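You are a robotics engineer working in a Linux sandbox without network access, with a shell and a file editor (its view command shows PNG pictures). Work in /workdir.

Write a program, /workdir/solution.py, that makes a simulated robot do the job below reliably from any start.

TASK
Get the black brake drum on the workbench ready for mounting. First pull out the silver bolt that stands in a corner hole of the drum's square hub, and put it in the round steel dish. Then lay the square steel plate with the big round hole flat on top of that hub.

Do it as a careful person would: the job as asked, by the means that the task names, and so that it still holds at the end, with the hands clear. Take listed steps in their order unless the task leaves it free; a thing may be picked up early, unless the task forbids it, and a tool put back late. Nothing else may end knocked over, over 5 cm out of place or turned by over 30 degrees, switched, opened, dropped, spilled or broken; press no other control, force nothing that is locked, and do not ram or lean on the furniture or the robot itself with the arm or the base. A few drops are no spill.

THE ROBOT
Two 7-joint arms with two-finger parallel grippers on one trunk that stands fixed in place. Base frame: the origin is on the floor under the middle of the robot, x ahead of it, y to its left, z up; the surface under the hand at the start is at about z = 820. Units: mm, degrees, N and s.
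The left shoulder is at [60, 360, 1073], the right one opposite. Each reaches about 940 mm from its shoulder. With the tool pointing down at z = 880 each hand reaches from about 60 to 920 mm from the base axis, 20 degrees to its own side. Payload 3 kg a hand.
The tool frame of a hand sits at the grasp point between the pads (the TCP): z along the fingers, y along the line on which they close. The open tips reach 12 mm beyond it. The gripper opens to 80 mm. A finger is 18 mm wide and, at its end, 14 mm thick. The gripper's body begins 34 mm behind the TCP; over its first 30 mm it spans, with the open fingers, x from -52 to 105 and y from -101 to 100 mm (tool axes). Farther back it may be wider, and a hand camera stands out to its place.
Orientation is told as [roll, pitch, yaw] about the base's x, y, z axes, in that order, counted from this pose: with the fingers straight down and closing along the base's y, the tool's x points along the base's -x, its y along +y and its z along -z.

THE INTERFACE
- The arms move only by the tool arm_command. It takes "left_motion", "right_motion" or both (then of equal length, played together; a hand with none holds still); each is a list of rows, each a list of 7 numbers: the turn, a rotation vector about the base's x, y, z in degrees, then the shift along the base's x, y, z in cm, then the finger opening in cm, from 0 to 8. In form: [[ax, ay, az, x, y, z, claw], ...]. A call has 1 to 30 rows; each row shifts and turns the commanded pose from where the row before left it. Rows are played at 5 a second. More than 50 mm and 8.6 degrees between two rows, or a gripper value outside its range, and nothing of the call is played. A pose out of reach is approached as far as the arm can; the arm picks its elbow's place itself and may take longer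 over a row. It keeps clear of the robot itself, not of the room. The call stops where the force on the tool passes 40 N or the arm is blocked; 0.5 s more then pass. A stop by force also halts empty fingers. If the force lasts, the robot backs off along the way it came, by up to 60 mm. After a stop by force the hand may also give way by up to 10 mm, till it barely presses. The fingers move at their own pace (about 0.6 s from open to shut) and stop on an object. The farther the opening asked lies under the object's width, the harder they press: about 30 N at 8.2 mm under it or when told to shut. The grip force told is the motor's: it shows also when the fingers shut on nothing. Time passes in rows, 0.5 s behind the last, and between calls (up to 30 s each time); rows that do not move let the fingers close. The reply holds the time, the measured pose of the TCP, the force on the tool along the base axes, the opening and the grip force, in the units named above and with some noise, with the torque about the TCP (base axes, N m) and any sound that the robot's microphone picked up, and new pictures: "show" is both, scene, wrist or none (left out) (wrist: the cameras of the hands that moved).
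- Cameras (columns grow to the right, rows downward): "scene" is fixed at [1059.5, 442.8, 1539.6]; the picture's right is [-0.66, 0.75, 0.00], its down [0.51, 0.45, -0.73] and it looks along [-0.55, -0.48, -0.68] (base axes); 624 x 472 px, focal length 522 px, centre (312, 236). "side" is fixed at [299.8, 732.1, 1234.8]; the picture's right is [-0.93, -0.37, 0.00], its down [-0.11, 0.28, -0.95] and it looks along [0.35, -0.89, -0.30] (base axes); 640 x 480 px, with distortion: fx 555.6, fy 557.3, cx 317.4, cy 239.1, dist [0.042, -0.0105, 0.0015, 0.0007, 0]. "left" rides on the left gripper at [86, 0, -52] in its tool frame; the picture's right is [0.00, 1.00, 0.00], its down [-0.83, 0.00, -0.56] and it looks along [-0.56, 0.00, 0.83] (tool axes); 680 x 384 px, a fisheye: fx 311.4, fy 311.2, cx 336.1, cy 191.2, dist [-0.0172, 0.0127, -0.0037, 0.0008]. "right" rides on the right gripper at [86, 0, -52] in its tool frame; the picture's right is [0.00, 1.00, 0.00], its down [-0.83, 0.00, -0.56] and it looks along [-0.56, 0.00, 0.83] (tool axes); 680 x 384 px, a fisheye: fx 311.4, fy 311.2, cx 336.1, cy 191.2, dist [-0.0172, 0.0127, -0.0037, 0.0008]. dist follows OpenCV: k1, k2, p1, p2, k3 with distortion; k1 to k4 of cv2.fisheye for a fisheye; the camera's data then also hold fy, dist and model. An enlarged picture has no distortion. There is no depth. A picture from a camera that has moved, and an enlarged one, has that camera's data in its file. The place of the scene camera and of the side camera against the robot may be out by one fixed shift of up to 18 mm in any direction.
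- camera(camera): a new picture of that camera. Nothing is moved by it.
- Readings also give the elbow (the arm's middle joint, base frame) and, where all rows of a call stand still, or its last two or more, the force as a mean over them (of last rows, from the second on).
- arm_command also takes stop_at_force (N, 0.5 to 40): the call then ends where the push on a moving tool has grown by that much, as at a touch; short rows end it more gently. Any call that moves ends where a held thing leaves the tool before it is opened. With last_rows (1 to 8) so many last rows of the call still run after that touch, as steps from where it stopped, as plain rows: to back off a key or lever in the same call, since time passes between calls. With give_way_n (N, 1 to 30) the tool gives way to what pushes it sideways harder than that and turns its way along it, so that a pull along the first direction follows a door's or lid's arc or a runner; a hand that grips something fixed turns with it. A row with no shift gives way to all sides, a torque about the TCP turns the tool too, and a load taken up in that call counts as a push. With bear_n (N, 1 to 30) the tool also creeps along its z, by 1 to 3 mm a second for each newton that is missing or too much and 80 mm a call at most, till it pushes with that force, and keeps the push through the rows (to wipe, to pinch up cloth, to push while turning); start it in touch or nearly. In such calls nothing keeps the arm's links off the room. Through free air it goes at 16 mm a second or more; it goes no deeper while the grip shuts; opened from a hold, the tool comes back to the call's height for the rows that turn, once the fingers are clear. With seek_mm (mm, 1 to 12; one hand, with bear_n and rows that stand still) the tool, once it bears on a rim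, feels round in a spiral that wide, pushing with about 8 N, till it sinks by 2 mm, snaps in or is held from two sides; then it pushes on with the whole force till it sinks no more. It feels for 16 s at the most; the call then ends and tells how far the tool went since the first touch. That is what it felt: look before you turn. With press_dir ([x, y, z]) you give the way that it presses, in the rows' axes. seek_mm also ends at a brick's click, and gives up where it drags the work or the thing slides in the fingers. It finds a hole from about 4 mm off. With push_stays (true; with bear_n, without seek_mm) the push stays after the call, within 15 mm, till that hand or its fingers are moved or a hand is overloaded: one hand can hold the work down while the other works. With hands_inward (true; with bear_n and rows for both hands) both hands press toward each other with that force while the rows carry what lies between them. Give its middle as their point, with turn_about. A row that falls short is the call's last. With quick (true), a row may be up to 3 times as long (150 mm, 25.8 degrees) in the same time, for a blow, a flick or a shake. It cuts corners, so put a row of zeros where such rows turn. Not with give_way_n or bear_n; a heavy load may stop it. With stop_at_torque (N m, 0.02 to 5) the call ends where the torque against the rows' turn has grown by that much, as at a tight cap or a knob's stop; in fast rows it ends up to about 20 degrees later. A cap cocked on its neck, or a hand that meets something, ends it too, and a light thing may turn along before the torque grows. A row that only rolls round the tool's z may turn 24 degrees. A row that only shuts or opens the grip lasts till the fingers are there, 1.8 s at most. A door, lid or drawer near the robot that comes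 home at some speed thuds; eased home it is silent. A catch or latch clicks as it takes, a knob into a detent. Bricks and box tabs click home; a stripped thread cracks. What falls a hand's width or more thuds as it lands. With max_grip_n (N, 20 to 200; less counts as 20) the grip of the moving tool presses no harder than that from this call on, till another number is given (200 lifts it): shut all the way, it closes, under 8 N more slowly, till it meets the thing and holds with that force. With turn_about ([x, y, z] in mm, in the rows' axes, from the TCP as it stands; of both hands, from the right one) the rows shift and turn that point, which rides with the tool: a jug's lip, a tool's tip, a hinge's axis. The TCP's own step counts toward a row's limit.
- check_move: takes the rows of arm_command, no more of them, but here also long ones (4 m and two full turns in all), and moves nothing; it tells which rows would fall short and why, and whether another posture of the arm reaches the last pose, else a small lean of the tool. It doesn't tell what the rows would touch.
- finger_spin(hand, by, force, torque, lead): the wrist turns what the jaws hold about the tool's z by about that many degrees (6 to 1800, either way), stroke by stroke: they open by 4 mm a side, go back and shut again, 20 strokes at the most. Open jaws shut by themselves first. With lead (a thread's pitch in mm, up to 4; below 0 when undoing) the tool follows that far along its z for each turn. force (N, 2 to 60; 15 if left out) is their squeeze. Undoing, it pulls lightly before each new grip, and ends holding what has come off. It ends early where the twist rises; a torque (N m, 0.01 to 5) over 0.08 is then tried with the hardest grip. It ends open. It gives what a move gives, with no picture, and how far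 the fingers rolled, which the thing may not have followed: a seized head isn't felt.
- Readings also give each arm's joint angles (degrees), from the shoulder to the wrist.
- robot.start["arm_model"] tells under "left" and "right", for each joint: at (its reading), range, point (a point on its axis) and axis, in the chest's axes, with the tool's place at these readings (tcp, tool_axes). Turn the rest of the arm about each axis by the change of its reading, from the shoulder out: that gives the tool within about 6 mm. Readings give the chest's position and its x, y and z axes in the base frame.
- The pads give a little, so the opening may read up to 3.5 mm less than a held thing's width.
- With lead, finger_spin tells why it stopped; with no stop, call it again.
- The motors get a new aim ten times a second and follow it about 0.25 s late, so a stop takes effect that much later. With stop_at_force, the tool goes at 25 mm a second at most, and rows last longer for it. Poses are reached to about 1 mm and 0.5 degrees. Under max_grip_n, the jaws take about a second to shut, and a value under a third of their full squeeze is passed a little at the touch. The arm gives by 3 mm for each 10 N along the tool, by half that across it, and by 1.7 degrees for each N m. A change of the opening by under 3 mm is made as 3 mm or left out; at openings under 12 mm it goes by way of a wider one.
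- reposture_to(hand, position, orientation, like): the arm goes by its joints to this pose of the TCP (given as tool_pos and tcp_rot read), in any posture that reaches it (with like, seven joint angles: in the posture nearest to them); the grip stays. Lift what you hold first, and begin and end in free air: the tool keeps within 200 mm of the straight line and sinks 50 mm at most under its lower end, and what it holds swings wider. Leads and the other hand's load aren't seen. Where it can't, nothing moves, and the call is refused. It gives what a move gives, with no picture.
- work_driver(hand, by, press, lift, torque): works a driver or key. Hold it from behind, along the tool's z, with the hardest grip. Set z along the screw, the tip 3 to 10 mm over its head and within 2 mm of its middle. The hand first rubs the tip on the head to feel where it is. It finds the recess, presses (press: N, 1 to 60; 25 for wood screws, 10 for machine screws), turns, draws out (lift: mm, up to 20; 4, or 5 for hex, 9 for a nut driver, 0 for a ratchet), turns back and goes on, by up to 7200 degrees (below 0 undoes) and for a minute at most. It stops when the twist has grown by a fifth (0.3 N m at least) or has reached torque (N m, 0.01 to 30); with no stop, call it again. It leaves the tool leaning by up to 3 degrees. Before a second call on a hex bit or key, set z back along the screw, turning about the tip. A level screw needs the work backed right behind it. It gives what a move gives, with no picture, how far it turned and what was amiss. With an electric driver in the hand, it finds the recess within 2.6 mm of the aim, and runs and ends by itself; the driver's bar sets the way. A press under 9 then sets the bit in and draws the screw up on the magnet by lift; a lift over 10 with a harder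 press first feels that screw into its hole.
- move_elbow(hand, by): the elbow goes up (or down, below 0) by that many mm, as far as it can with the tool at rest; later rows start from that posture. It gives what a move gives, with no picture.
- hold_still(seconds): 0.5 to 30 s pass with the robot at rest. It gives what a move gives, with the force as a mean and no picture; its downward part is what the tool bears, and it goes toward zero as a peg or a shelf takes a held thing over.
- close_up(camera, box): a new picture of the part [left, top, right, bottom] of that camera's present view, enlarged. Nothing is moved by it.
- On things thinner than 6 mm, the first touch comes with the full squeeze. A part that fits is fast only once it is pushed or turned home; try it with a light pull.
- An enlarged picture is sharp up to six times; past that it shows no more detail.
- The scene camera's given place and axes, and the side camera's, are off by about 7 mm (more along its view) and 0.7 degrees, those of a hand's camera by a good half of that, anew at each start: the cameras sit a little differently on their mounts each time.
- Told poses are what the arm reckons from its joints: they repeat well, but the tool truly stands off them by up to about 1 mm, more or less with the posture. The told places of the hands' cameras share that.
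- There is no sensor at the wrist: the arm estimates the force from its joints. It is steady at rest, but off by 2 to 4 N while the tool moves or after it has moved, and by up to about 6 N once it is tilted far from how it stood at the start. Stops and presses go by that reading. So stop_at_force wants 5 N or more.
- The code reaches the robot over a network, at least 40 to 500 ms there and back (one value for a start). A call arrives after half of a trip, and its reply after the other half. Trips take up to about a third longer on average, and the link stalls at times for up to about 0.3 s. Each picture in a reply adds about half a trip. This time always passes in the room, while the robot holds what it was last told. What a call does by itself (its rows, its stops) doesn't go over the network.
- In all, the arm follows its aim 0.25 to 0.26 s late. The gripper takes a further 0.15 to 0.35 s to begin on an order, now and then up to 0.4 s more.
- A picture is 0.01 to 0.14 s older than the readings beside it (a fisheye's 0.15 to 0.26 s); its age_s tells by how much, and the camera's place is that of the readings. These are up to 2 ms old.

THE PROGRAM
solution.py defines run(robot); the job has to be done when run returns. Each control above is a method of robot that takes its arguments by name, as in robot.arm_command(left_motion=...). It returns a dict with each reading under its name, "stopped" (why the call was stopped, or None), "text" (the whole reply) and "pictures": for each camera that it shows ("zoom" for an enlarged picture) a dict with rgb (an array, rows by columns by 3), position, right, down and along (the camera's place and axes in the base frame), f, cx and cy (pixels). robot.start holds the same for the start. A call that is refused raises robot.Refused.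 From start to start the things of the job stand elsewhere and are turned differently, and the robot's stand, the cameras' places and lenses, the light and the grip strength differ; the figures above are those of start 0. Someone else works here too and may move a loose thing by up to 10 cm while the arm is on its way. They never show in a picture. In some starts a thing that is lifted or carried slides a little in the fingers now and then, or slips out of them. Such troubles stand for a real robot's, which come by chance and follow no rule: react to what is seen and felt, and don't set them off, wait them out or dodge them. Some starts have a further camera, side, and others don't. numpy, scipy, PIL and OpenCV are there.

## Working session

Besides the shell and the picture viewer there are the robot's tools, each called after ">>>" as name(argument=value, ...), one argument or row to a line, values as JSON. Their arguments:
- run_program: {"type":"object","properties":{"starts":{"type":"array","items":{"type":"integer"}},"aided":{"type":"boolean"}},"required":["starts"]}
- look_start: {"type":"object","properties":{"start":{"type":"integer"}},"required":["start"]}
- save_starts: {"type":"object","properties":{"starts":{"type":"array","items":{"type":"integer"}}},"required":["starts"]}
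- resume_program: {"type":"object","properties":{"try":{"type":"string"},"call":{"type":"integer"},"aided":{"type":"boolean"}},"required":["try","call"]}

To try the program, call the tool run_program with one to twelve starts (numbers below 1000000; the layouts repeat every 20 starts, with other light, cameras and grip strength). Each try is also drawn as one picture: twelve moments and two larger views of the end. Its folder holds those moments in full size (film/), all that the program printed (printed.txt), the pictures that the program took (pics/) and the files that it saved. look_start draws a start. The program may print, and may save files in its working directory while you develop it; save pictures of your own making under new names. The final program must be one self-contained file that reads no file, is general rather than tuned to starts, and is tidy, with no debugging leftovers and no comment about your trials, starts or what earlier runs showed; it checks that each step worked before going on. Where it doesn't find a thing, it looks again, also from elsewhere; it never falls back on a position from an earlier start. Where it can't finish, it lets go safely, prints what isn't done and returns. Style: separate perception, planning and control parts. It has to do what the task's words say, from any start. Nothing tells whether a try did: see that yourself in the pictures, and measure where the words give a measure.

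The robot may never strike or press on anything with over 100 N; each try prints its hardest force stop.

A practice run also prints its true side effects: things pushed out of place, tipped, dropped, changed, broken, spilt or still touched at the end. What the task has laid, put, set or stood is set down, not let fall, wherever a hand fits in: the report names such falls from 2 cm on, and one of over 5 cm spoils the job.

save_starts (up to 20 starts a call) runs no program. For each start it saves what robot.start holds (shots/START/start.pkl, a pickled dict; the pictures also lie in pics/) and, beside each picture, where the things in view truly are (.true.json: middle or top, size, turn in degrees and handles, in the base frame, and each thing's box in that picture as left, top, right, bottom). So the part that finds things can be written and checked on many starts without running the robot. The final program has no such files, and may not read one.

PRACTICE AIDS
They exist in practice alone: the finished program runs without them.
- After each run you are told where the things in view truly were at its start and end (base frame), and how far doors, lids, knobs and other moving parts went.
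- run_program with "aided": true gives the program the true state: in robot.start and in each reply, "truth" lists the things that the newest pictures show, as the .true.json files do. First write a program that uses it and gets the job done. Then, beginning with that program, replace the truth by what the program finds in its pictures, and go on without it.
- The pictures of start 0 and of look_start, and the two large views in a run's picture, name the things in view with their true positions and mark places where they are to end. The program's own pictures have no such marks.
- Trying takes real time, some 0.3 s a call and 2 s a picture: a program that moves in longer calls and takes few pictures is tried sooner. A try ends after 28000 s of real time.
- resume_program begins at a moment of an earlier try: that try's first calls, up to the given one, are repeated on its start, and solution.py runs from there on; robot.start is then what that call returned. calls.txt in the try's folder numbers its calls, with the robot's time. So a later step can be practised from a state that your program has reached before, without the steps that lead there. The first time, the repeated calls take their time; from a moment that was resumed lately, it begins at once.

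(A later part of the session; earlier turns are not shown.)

View /workdir/runs/030_start90/film.png

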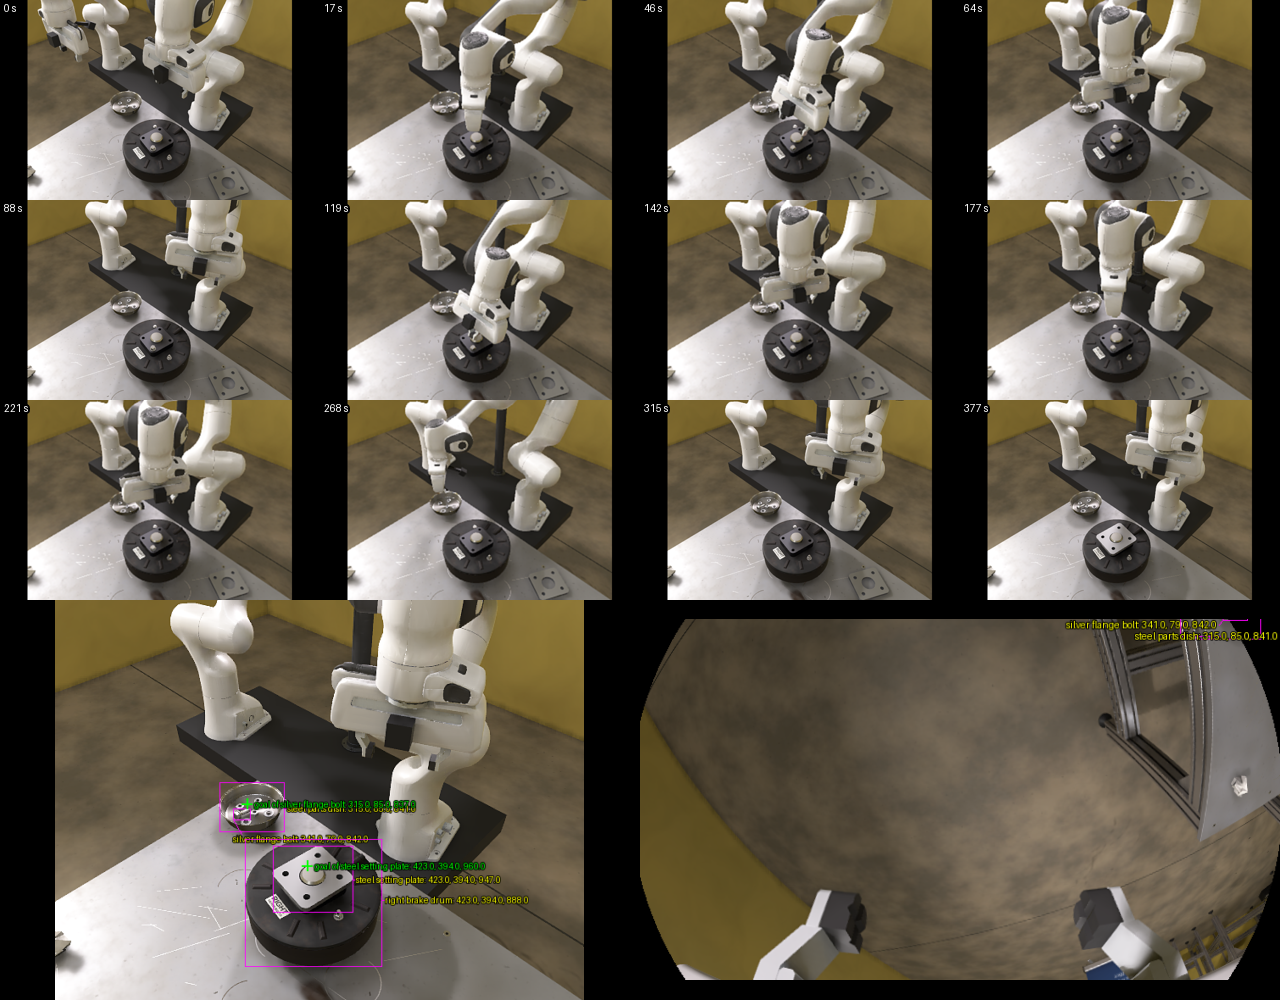

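```bash
cd /workdir && cat src/e_job.py
```

```text
class Cell:
    """The robot at its bench: it gets the arms about, and keeps what is known of the things up to date."""

    def __init__(self, robot):
        self.robot = robot
        self.arms = [Arm(robot, side) for side in SIDES]
        self.world = World()
        self.ruled_out = []         # (part, place) where a close look did not show that part

    def way(self, arm, goals, then=lambda goal: [], load=()):
        """Waypoints to the first of the goals that the arm can reach, and can go on from as `then` tells; or None."""
        for goal in goals[:12]:
            waypoints = route(arm.reach, self.world, arm.aim, goal, load)
            if arm.can_pass(waypoints + then(goal)):
                return waypoints
        return None

    def go(self, arm, goals, *options, **named):
        """Follows the way to one of the goals, and returns that goal."""
        waypoints = self.way(arm, goals, *options, **named)
        if waypoints is None:
            raise Trouble(f"the {arm.side} arm has no way to where it is needed")
        arm.move(waypoints, arm.pace)
        return waypoints[-1]

    def views_from(self, arm, choices):
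        """Views of the hand camera: one from each list of poses in which the arm can reach any."""
        for goals in choices:
            waypoints = self.way(arm, goals)
            if waypoints:
                arm.move(waypoints, arm.pace)
                yield arm.view()

    def hover(self, arm, goals, then=lambda goal: [], load=()):
        """Goes to over the first of the goals that the arm can reach; returns that goal."""
        def onward(above):
            return [above.raised(-HOVER), *then(above.raised(-HOVER))]

        return self.go(arm, [goal.raised(HOVER) for goal in goals], onward, load).raised(-HOVER)

    def park(self, *arms):
        for arm in arms:
            if span(arm.aim.pos, arm.reach.rest().pos) > 10:
                self.go(arm, [arm.reach.rest()])

    def engage(self, arm):
        self.park(*(other for other in self.arms if other is not arm))

    def fixed_view(self, camera="scene"):
        self.park(*self.arms)
        return View.of(self.robot.camera(camera=camera)["pictures"][camera])

    def overviews(self):
        """Views of the whole bench: from the fixed cameras first, then from the hands."""
        for camera in ("scene", "side"):
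            if camera in self.robot.start["pictures"]:
                yield self.fixed_view(camera)
        for arm in self.arms:
            self.engage(arm)
            yield from self.views_from(arm, ([pose] for pose in arm.reach.lookouts()))

    def seek(self, *parts):
        """Finds roughly those of the parts whose place is not known."""
        missing = [part for part in parts if getattr(self.world, part.name) is None]
        views = self.overviews()
        while missing:
            view = next(views, None)
            if view is None:
                self.ruled_out.clear()
                raise Trouble(f"the {missing[0].name} is nowhere to be seen")
            for part in list(missing):
                avoided = [place for other, place in self.ruled_out if other is part]
                avoided += [self.world.drum] if self.world.drum is not None else []
                for place in rough_places(view, part, BENCH_Z):
                    if all(span(place.pos, other.pos) > 60 for other in avoided):
                        setattr(self.world, part.name, place)
                        missing.remove(part)
                        break

    def sight(self, arm, part):
        """Finds a part in a new picture from where the hand is. Returns that view, and how far the part has moved."""
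        known = getattr(self.world, part.name)
        picture = arm.picture()
        place = arm.eye.find(picture, part, known.pos, 130)
        if place is None:
            return None, np.inf
        place = place.turned(180) if abs(wrap(place.yaw - known.yaw)) > 90 else place
        setattr(self.world, part.name, place)
        return arm.eye.view(picture), span(place.pos, known.pos) + abs(wrap(place.yaw - known.yaw))

    def examine(self, arm, part, windings, **framing):
        """Looks at a part from several sides, following it if it is not where it was; returns the views."""
        views = []
        for winding in (*windings, windings[0], -windings[0] + 30):
            known = getattr(self.world, part.name)
            self.go(arm, look_poses(arm.reach, self.world, known.above(part.top), winding, **framing))
            view, shift = self.sight(arm, part)
            views = [*views, view] if shift < 25 else [view] if shift < 60 else []
            if len(views) == len(windings):
                return views
        if views:
            return views
        self.ruled_out.append((part, known))
        setattr(self.world, part.name, None)
        raise Trouble(f"the {part.name} is not where it was thought to be")

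    def confirm(self, arm, part):
        """Updates the place of a part from where the hand hovers; returns its small shift."""
        known = getattr(self.world, part.name)
        if self.sight(arm, part)[1] > 10:
            raise Trouble(f"the {part.name} has moved")
        return getattr(self.world, part.name).pos - known.pos

    def filled_holes(self, arm):
        """Looks at the drum, and tells which corner holes of its hub are not seen to be empty."""
        views = self.examine(arm, DRUM, (55, -55))
        return CORNER_HOLES[~np.any([open_holes(view, self.world.drum) for view in views], axis=0)]


# ======================================================================================
# The job
# ======================================================================================

ATTEMPTS = 8


class BoltStep:
    """Brings the bolt from its hole in the hub into the dish."""
    goal = "the bolt is not in the dish"

    def __init__(self, cell):
        self.cell, self.world = cell, cell.world
        self.lead = self.arm = None     # the arm that is best placed for this step, and the one at work
        self.survey = []            # (pose of the hand or None, view), from while the bolt stood in its hole
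        self.loosened = False

    def attempt(self):
        self.cell.seek(DRUM, DISH)
        self.lead = self.lead or min(self.cell.arms, key=lambda arm: max(
            span(arm.reach.shoulder, self.world.drum.pos) + 30, span(arm.reach.shoulder, self.world.dish.pos)))
        if not (self.arm and self.arm.holds):
            lost_at = (self.arm or self.lead).last_held_at
            self.use(self.lead)
            self.arm.grip(80)
            if self.loosened:
                self.retrieve(lost_at)
            else:
                self.take_from_hub()
        self.lay_in_dish()

    def use(self, arm):
        self.arm = arm
        self.cell.engage(arm)

    def take_from_hub(self):
        scene = self.cell.fixed_view()
        holes = self.cell.filled_holes(self.arm)
        if len(holes) != 1:
            raise Trouble(f"{len(holes)} holes of the hub look filled")
        head = self.world.drum.to_base((*holes[0], BOLT_TOP))
        self.take_survey(scene, head)
        self.pull(head)

    def take_survey(self, scene, head):
        """Keeps pictures of the drum and of the way to the dish, so that a dropped bolt would show as a change."""
        arm, world = self.arm, self.world
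        way = world.dish.pos - world.drum.pos
        between = world.drum.pos + way / 2 + 30 * heading(bearing(way))
        views = [(None, scene)]
        for target, winding, height in ((world.drum.above(HUB_TOP), -55, 180), (world.drum.above(HUB_TOP), 55, 180),
                                        (between, 70, 240), (between, -70, 240)):
            pose = self.cell.go(arm, look_poses(arm.reach, world, target, winding, height, 24))
            views.append((pose, arm.view()))
        world.drum = by_label([view for _, view in views[1:]], world.drum)
        standing = head + box_points((-11, 11), (-11, 11), (2, HUB_TOP - BOLT_TOP))
        self.survey = [(pose, view.without(standing) if pose else view) for pose, view in views]

    def pull(self, head):
        """Draws the bolt out of its hole; `head` is the place of its top."""
        arm, world = self.arm, self.world
        on_drum = world.drum.to_own(head)
        arm.grip(0)
        grasp = self.cell.hover(arm, ranked(bolt_grasps(arm.reach, world, head)),
                                lambda grasp: [grasp.raised(THREAD_START).swung(head, UNSCREW).raised(HOVER)])
        self.cell.confirm(arm, DRUM)
        grasp, head = grasp.shifted(world.drum.to_base(on_drum) - head), world.drum.to_base(on_drum)

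        touch = touch_pose(grasp, head)
        arm.move([touch.raised(25)], SLOW)
        touched = arm.feel(touch.raised(-OVERRUN))
        standing = arm.pos[2] - touch.pos[2]
        if not touched or not has_stayed(arm.view(), DRUM.rough_outline, world.drum):
            raise Trouble("the bolt's head was not felt where it was seen")
        arm.move([grasp.raised(standing + BOLT_HEAD + 3)], SLOW)
        arm.grip(BOLT_OPENING)
        if arm.feel(grasp.raised(standing)):
            raise Trouble("the fingers met something beside the bolt")
        arm.settle(grasp.raised(standing))
        arm.grip(0)
        if not 11 < arm.width < 18.5:
            raise Trouble(f"the fingers shut to {arm.width:.0f} mm, not on the bolt's head")
        bolt = Place(head + (standing - BOLT_LENGTH / 2) * UP).seen_from(arm)
        self.loosened = True
        self.unscrew(grasp, head)
        self.lift(bolt, grasp.pos[2] + HOVER)

    def unscrew(self, grasp, head):
        """Draws the bolt up with a light pull, turning it anticlockwise where its thread catches."""
        def stage(lift, twist):
            return grasp.raised(lift).swung(head, twist)

        arm = self.arm
        caught = arm.feel(stage(THREAD_START + 6, UNSCREW * 2 / 3), PULL_FORCE, 1.0)
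        while caught and arm.aim.yaw < grasp.yaw + UNSCREW - 1:
            twist = min(arm.aim.yaw - grasp.yaw + 20, UNSCREW)
            arm.move([stage(arm.aim.pos[2] - grasp.pos[2], twist)], SLOW)
            caught = arm.feel(stage(THREAD_START + 6, twist), PULL_FORCE, 1.0)
        if caught or arm.feel(arm.aim.at_height(grasp.pos[2] + 28), PULL_FORCE):
            raise Trouble("the bolt is still caught in its hole")

    def lift(self, bolt, z):
        self.arm.holds = bolt
        self.arm.move([self.arm.aim.at_height(z)], SLOW)
        self.check_hold()

    def check_hold(self):
        if self.arm.width < EMPTY:
            raise Trouble("the bolt has slipped out")

    def retrieve(self, lost_at):
        """Finds the bolt after it has left the hand, and takes it up again."""
        arm, world = self.arm, self.world
        contents = self.chart_dish()
        heads = [world.drum.to_base((*hole, BOLT_TOP)) for hole in self.cell.filled_holes(arm)]
        changes = Changes.between(self.repeat_survey(), world.relief(lost_at))
        for spot in [*(head - 12 * UP for head in heads), *changes.spots()]:
            bolt = self.inspect(spot, changes)
            for head in heads:
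                if np.linalg.norm(bolt.above(BOLT_LENGTH / 2) - head) < 5 and bolt.lean < 25:
                    return self.pull(head)
            if bolt.score > BOLT_SURE:
                return self.pick_up(bolt, contents)
        raise Trouble("the dropped bolt is nowhere to be seen")

    def repeat_survey(self):
        """Takes the pictures of the survey once more; returns pairs of the earlier and the new view."""
        pairs = []
        for pose, before in self.survey[::-1]:
            if pose:
                self.cell.go(self.arm, [pose])
            pairs.append((before, self.arm.view() if pose else self.cell.fixed_view()))
        return pairs

    def inspect(self, spot, changes=None):
        """Looks at a spot from all round, and returns the likeliest place of the bolt there."""
        arm, world = self.arm, self.world
        windings = np.linspace(*WINDING[arm.side], 9)[1::2]
        views = list(self.cell.views_from(arm, (look_poses(arm.reach, world, spot, w, 90, 26) for w in windings)))
        return fit_bolt(views, spot, world.floors, changes) if len(views) > 1 else Place(spot)

    def chart_dish(self):
        view, = self.cell.examine(self.arm, DISH, (0,), **DISH_FRAMING)
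        return dish_chart(view, self.world.dish)

    def choose_grasps(self, bolt, contents):
        """Grasps of the loose bolt, best first, by the arm at work, or else by the other one, which then takes over."""
        for arm in sorted(self.cell.arms, key=lambda arm: arm is not self.arm):
            grasps = ranked(loose_grasps(arm.reach, self.world, bolt, contents))
            if grasps:
                self.use(arm)
            if self.cell.way(arm, [grasp.raised(HOVER) for grasp in grasps], lambda above: [above.raised(-HOVER)]):
                return grasps
        raise Trouble("neither hand can get at the dropped bolt")

    def straddle(self, grasps):
        """Brings the open fingers down beside the loose bolt; where something is in their way, it tries elsewhere."""
        arm = self.arm
        for tries_left in range(4)[::-1]:
            grasp = self.cell.hover(arm, grasps)
            arm.grip(grasp.opening)
            if arm.feel(grasp.raised(-2)):
                arm.play([arm.aim.raised(1.5)])
            grasps = [other for other in grasps
                      if span(other.pos, grasp.pos) > 8 or abs(wrap(other.yaw - grasp.yaw, 180)) > 40]
            if arm.pos[2] < grasp.pos[2] + 5 or not (grasps and tries_left):
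                return grasp
            arm.rise()

    def pick_up(self, bolt, contents):
        grasp = self.straddle(self.choose_grasps(bolt, contents))
        arm = self.arm
        arm.grip(0)
        if arm.width < EMPTY:
            raise Trouble("the fingers missed the bolt")
        held = bolt.seen_from(arm)
        if arm.feel(arm.aim.shifted(12 * (bolt.axes[:, 2] if bolt.lean < 55 else UP)), PULL_FORCE):
            raise Trouble("what the fingers hold does not come up")
        self.lift(held, grasp.pos[2] + HOVER)

    def lay_in_dish(self):
        arm, world = self.arm, self.world
        contents = self.chart_dish()
        laying = self.cell.hover(arm, bolt_layings(arm.reach, world, arm.holds, arm.width + RELEASE, contents))
        laying = laying.shifted(self.cell.confirm(arm, DISH))
        arm.feel(laying.raised(-4))
        self.check_hold()
        if arm.pos[2] > laying.pos[2] + 14 or not has_stayed(arm.view(), DISH.outline, world.dish):
            raise Trouble("the bolt did not get down into the dish")
        laid_at = np.append(arm.holds.carried_by(arm).pos[:2], BENCH_Z + DISH_FLOOR + FLANGE_RADIUS)
        self.let_go()
        arm.grip(80)
        bolt = self.inspect(laid_at)
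        if bolt.score < BOLT_SURE or span(bolt.pos, world.dish.pos) > DISH_FLOOR_RADIUS:
            raise Trouble("the bolt does not show where it was laid in the dish")

    def let_go(self):
        self.arm.holds = None
        self.arm.grip(self.arm.width + RELEASE)
        self.arm.rise()

    def recover(self):
        """Gets the hand clear after a trouble. It keeps the bolt if that is out of its hole."""
        arm = self.arm
        if arm is None:
            return
        arm.grip(arm.opening)
        if arm.width < EMPTY:
            arm.holds = None
        if not arm.holds and arm.opening == 0:
            arm.grip(arm.width + RELEASE)
        if arm.pos[2] < BENCH_Z + 220:
            arm.rise()

    def give_up(self):
        """Sets a bolt that is still in the hand down on the bench, in front of the drum."""
        arm = self.arm
        if arm and arm.holds:
            self.cell.hover(arm, bench_layings(arm.reach, self.world))
            if arm.feel(arm.aim.at_height(BENCH_Z)):
                self.let_go()


class PlateStep:
    """Lays the plate on the hub."""
    goal = "the plate does not lie flat on the hub"

    def __init__(self, cell):
        self.cell, self.world = cell, cell.world
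        self.arm = None
        self.pick_up = None         # the pose at which the held plate was taken
        self.mounted = False

    def attempt(self):
        for _ in range(4):
            if self.mounted:
                return self.check()
            self.cell.seek(DRUM, PLATE)
            plan = self.choose()
            {"mount": self.mount, "lift": self.shift, "slide": self.slide, "drag": self.drag}[plan.kind](plan)
        raise Trouble("the plate could not be brought within reach of the hub")

    def chart_bench(self):
        """Charts the bare bench from the scene camera, set right by the plate, whose place a hand has measured."""
        view = self.cell.fixed_view()
        for place in rough_places(view, PLATE, BENCH_Z):
            if span(place.pos, self.world.plate.pos) < 70:
                chart = bench_chart(view, place)
                self.world.bench = Chart(chart.grid + self.world.plate.pos - place.pos, chart.taken)
                return

    def choose(self):
        """Plans the next move of the plate, looks at it with the arm that is to make it, and goes over it."""
        cell, world = self.cell, self.world
        self.chart_bench()
        reaches = [arm.reach for arm in cell.arms]
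        for arm in dict.fromkeys(cell.arms[reaches.index(reach)] for reach in handiest(reaches, world)):
            self.arm = arm
            cell.engage(arm)
            arm.grip(80)
            sees_drum = bool(ranked(mounts(arm.reach, world)))
            if sees_drum and len(cell.filled_holes(arm)):
                raise Trouble("the hub is not bare")
            cell.examine(arm, PLATE, (0,) if sees_drum else (55, -55))
            arm.grip(0)
            plans = [plan for plan in transfers(reaches, world) if plan.reach is arm.reach]
            for plan in [plan for plan in plans if sees_drum or plan.kind != "mount"][:15]:
                there = route(arm.reach, world, arm.aim, plan.grasp.raised(HOVER))
                lifted = plan.kind in ("mount", "lift")
                onward = route(arm.reach, world, there[-1], plan.laying.raised(OVER_BOSS)) if lifted else []
                if arm.can_pass([*there, plan.grasp, *onward, plan.laying]):
                    arm.move(there)
                    return replace(plan, grasp=plan.grasp.shifted(cell.confirm(arm, PLATE)))
        raise Trouble("neither arm has a way to move the plate")

    def enter(self, grasp):
        """Puts the shut fingers into the plate's hole, down to the bench. Returns the grasp, set right by what
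        was seen and felt."""
        arm, world = self.arm, self.world
        arm.move([grasp.raised(25)], SLOW)
        lift = PLATE_THICK - spread_depth(grasp.tilt)
        touched = arm.feel(grasp.raised(-lift - OVERRUN))
        plate = sight_held_plate(arm.view(), world.plate)
        if not touched or plate is None or arm.pos[2] > grasp.pos[2] + 4:
            raise Trouble("the fingers did not get into the plate's hole")
        grasp = grasp.shifted((plate.pos - world.plate.pos) * (1, 1, 0)).at_height(arm.pos[2] - 0.6 + lift)
        world.plate = plate.laid_at(BENCH_Z)
        return grasp

    def slide(self, plan):
        """Slides the plate along the bench, with the shut fingers in its hole."""
        arm = self.arm
        grasp = self.enter(plan.grasp).at_height(arm.pos[2] + 2)
        arm.move([grasp], SLOW)
        stuck = arm.feel(plan.laying.at_height(grasp.pos[2]), SLIDE_FORCE, 5.0)
        self.world.plate = replace(self.world.plate, pos=self.world.plate.pos + (arm.pos - grasp.pos) * (1, 1, 0))
        arm.move([arm.aim.shifted(4 * heading(bearing(grasp.pos - arm.pos)))], SLOW)
        arm.rise()
        if stuck:
            raise Trouble("the plate met something on the bench")

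    def drag(self, plan):
        """Draws the plate along the bench, with the finger tips pressed on it."""
        arm = self.arm
        arm.move([plan.grasp.raised(15)], SLOW)
        if not arm.feel(plan.grasp.raised(-OVERRUN)):
            raise Trouble("the plate was not felt where it was seen")
        start, shift = arm.aim, (plan.laying.pos - plan.grasp.pos) * (1, 1, 0)
        arm.play([start.shifted(shift * share) for share in (0, 0, 0, 0, *np.linspace(0, 1, 22))],
                 bear_n=DRAG_FORCE, press_dir=[0, 0, -1])
        arm.play([arm.aim.raised(OVERRUN)])
        arm.aim = arm.measured(start.yaw)
        self.world.plate = replace(self.world.plate, pos=self.world.plate.pos + shift)
        arm.rise()

    def lift(self, plan):
        """Lifts the plate on the fingers, spread in its hole."""
        arm = self.arm
        self.pick_up = self.enter(plan.grasp)
        arm.settle(self.pick_up)
        arm.grip(SPREAD)
        if not self.has_hold():
            raise Trouble("the fingers found no hold in the plate's hole")
        arm.holds = self.world.plate.seen_from(arm)
        arm.rise()
        self.check_hold(arm.view())

    def has_hold(self):
        return self.arm.width < SPREAD - 3

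    def check_hold(self, view):
        """Sees how the plate hangs on the fingers, and returns the space that it takes up."""
        arm = self.arm
        plate = sight_held_plate(view, arm.holds.carried_by(arm))
        if plate is None or not self.has_hold():
            raise Trouble("the plate is not seen in the hand")
        arm.holds = plate.seen_from(arm)
        return plate.to_base(PLATE_HULL)

    def shift(self, plan):
        self.lift(plan)
        self.set_down(plan.laying)

    def set_down(self, laying):
        arm = self.arm
        self.cell.hover(arm, [laying], load=[arm.holds.to_base(PLATE_HULL)])
        if not arm.feel(laying.raised(-OVERRUN), SEAT_FORCE) or arm.pos[2] > laying.pos[2] + 12:
            raise Trouble("the plate did not come down on the bench")
        self.world.plate = arm.holds.carried_by(arm).laid_at(BENCH_Z)
        self.let_go()

    def mount(self, plan):
        def over_boss():
            return min((pose for _, pose in hub_layings(arm.reach, world, arm.holds, arm.aim)),
                       key=lambda pose: abs(pose.yaw - plan.laying.yaw))

        def check_drum():
            view = arm.view()
            if not has_stayed(view.without(self.check_hold(view)), DRUM_EDGE, world.drum):
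                raise Trouble("the drum has moved")

        arm, world = self.arm, self.world
        self.lift(plan)
        self.cell.go(arm, [over_boss().raised(OVER_BOSS)], load=[arm.holds.to_base(PLATE_HULL)])
        check_drum()
        laying = over_boss()
        arm.settle(laying.raised(6))
        if not arm.feel(laying.raised(-PLATE_THICK / 2 - OVERRUN), SEAT_FORCE):
            raise Trouble("the plate did not come down on the boss")
        check_drum()
        self.let_go()
        self.mounted = True

    def let_go(self):
        """Shuts the fingers and draws them out of the hole; spreading them again shows that the plate has stayed."""
        arm = self.arm
        arm.play([arm.aim.raised(1.5)])
        arm.grip(0)
        arm.rise(OVER_BOSS)
        arm.grip(SPREAD)
        if self.has_hold():
            raise Trouble("the plate has not come off the fingers")
        arm.holds = None
        arm.rise()

    def check(self):
        """Sees that the plate lies flat on the hub, round the boss. If it is not on the hub, it has to be sought."""
        arm, world = self.arm, self.world
        seat = world.drum.above(HUB_TOP)
        arm.grip(80)
        on_hub = False
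        for view in self.cell.views_from(arm, (look_poses(arm.reach, world, seat, w) for w in (0, 55, -55))):
            plate, _ = locate(view, PLATE.outline, seat, 30, (0, 6, 12), lean=5.0)
            if plate.score > SURE and plate.lean < 2.5 and span(plate.pos, seat) < 5 and plate.pos[2] < seat[2] + 4:
                return
            on_hub = on_hub or plate.score > SURE
        if not on_hub:
            self.mounted, world.plate = False, None
        raise Trouble("the plate is not seen flat on the hub")

    def recover(self):
        """Gets the hand clear after a trouble. A plate that is still in it goes back to where it was taken."""
        arm = self.arm
        if arm is None:
            return
        if arm.holds and not self.has_hold():
            arm.holds = self.world.plate = None
        if arm.holds:
            self.set_down(self.pick_up)
        elif arm.pos[2] < BENCH_Z + 220:
            arm.rise()

    give_up = recover


def carry_out(step, refusal):
    """Tries a step until it has worked; if it will not, lets go safely. Tells whether it is done."""
    for action in (step.attempt, step.recover) * ATTEMPTS + (step.give_up,):
        try:
            action()
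            if action == step.attempt:
                return True
        except (Trouble, refusal) as trouble:
            print(f"Trouble: {trouble}.")
    return False


def run(robot):
    cell = Cell(robot)
    steps = [BoltStep(cell), PlateStep(cell)]
    while steps and carry_out(steps[0], robot.Refused):
        steps.pop(0)
    for step in steps:
        print(f"Not done: {step.goal}.")
    try:
        cell.park(*cell.arms)
    except (Trouble, robot.Refused) as trouble:
        print(f"The hands are not parked: {trouble}.")
```

```bash
cd /workdir && cut -c1-170 runs/030_start90/calls.txt | sed -n 1,125p; ls runs/030_start90/pics | head -80
```

```text
1 0.1 s check_move
2 1.8 s arm_command
3 1.9 s check_move
4 6.5 s arm_command
5 6.7 s camera
6 8.7 s arm_command
7 8.9 s camera
8 9.2 s check_move
9 11.2 s arm_command
10 11.4 s camera
11 12.2 s check_move
12 17.1 s arm_command
13 17.2 s camera
14 17.7 s check_move
15 19.0 s arm_command
16 19.1 s camera
17 19.4 s check_move
18 24.3 s arm_command
19 24.4 s camera
20 24.7 s check_move
21 26.9 s arm_command
22 27.1 s camera
23 27.4 s check_move
24 33.4 s arm_command
25 33.6 s camera
26 35.3 s arm_command
27 35.6 s check_move
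28 39.8 s arm_command
29 39.9 s camera
30 41.1 s arm_command
31 42.3 s arm_command
32 44.4 s arm_command
33 45.9 s arm_command
34 46.0 s check_move
35 48.1 s arm_command
36 48.3 s camera
37 48.6 s check_move
38 50.8 s arm_command
39 51.0 s camera
40 51.5 s check_move
41 56.3 s arm_command
42 56.5 s camera
43 57.0 s check_move
44 58.2 s arm_command
45 58.4 s camera
46 58.7 s check_move
47 63.5 s arm_command
48 63.6 s camera
49 64.0 s check_move
50 66.2 s arm_command
51 66.4 s camera
52 66.7 s check_move
53 72.8 s arm_command
54 72.9 s camera
55 74.8 s arm_command
56 75.1 s check_move
57 79.4 s arm_command
58 79.5 s camera
59 80.6 s arm_command
60 81.7 s arm_command
61 83.7 s arm_command
62 85.4 s arm_command
63 85.6 s check_move
64 87.6 s arm_command
65 87.8 s camera
66 88.1 s check_move
67 90.4 s arm_command
68 90.5 s camera
69 91.1 s check_move
70 95.9 s arm_command
71 96.0 s camera
72 96.6 s check_move
73 97.9 s arm_command
74 98.1 s camera
75 98.4 s check_move
76 103.2 s arm_command
77 103.3 s camera
78 103.7 s check_move
79 105.9 s arm_command
80 106.0 s camera
81 106.4 s check_move
82 112.4 s arm_command
83 112.6 s camera
84 114.1 s arm_command
85 114.3 s check_move
86 118.6 s arm_command
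87 118.7 s camera
88 119.8 s arm_command
89 121.0 s arm_command
90 123.1 s arm_command
91 124.5 s arm_command
92 124.7 s check_move
93 126.7 s arm_command
94 126.9 s camera
95 127.2 s check_move
96 129.4 s arm_command
97 129.6 s camera
98 130.1 s check_move
99 135.1 s arm_command
100 135.2 s camera
101 135.7 s check_move
102 137.0 s arm_command
103 137.1 s camera
104 137.4 s check_move
105 142.2 s arm_command
106 142.4 s camera
107 142.7 s check_move
108 145.0 s arm_command
109 145.1 s camera
110 145.4 s check_move
111 151.5 s arm_command
112 151.6 s camera
113 153.3 s arm_command
114 153.7 s check_move
115 157.9 s arm_command
116 158.1 s camera
117 159.2 s arm_command
118 160.5 s arm_command
119 162.5 s arm_command
120 164.4 s arm_command
121 164.5 s check_move
122 166.6 s arm_command
123 166.7 s camera
124 167.0 s check_move
125 169.2 s arm_command
000_left.json
000_left.png
000_right.json
000_right.png
000_scene.json
000_scene.png
000_side.json
000_side.png
006_scene.json
006_scene.png
008_scene.json
008_scene.png
011_left.json
011_left.png
015_left.json
015_left.png
018_left.json
018_left.png
022_left.json
022_left.png
025_left.json
025_left.png
029_left.json
029_left.png
034_left.json
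034_left.png
042_scene.json
042_scene.png
045_left.json
045_left.png
049_left.json
049_left.png
052_left.json
052_left.png
056_left.json
056_left.png
059_left.json
059_left.png
063_left.json
063_left.png
068_left.json
068_left.png
076_scene.json
076_scene.png
079_left.json
079_left.png
083_left.json
083_left.png
086_left.json
086_left.png
090_left.json
090_left.png
093_left.json
093_left.png
097_left.json
097_left.png
102_left.json
102_left.png
110_scene.json
110_scene.png
113_left.json
113_left.png
117_left.json
117_left.png
120_left.json
120_left.png
124_left.json
124_left.png
127_left.json
127_left.png
131_left.json
131_left.png
135_left.json
135_left.png
143_scene.json
143_scene.png
146_left.json
146_left.png
149_left.json
149_left.png
```

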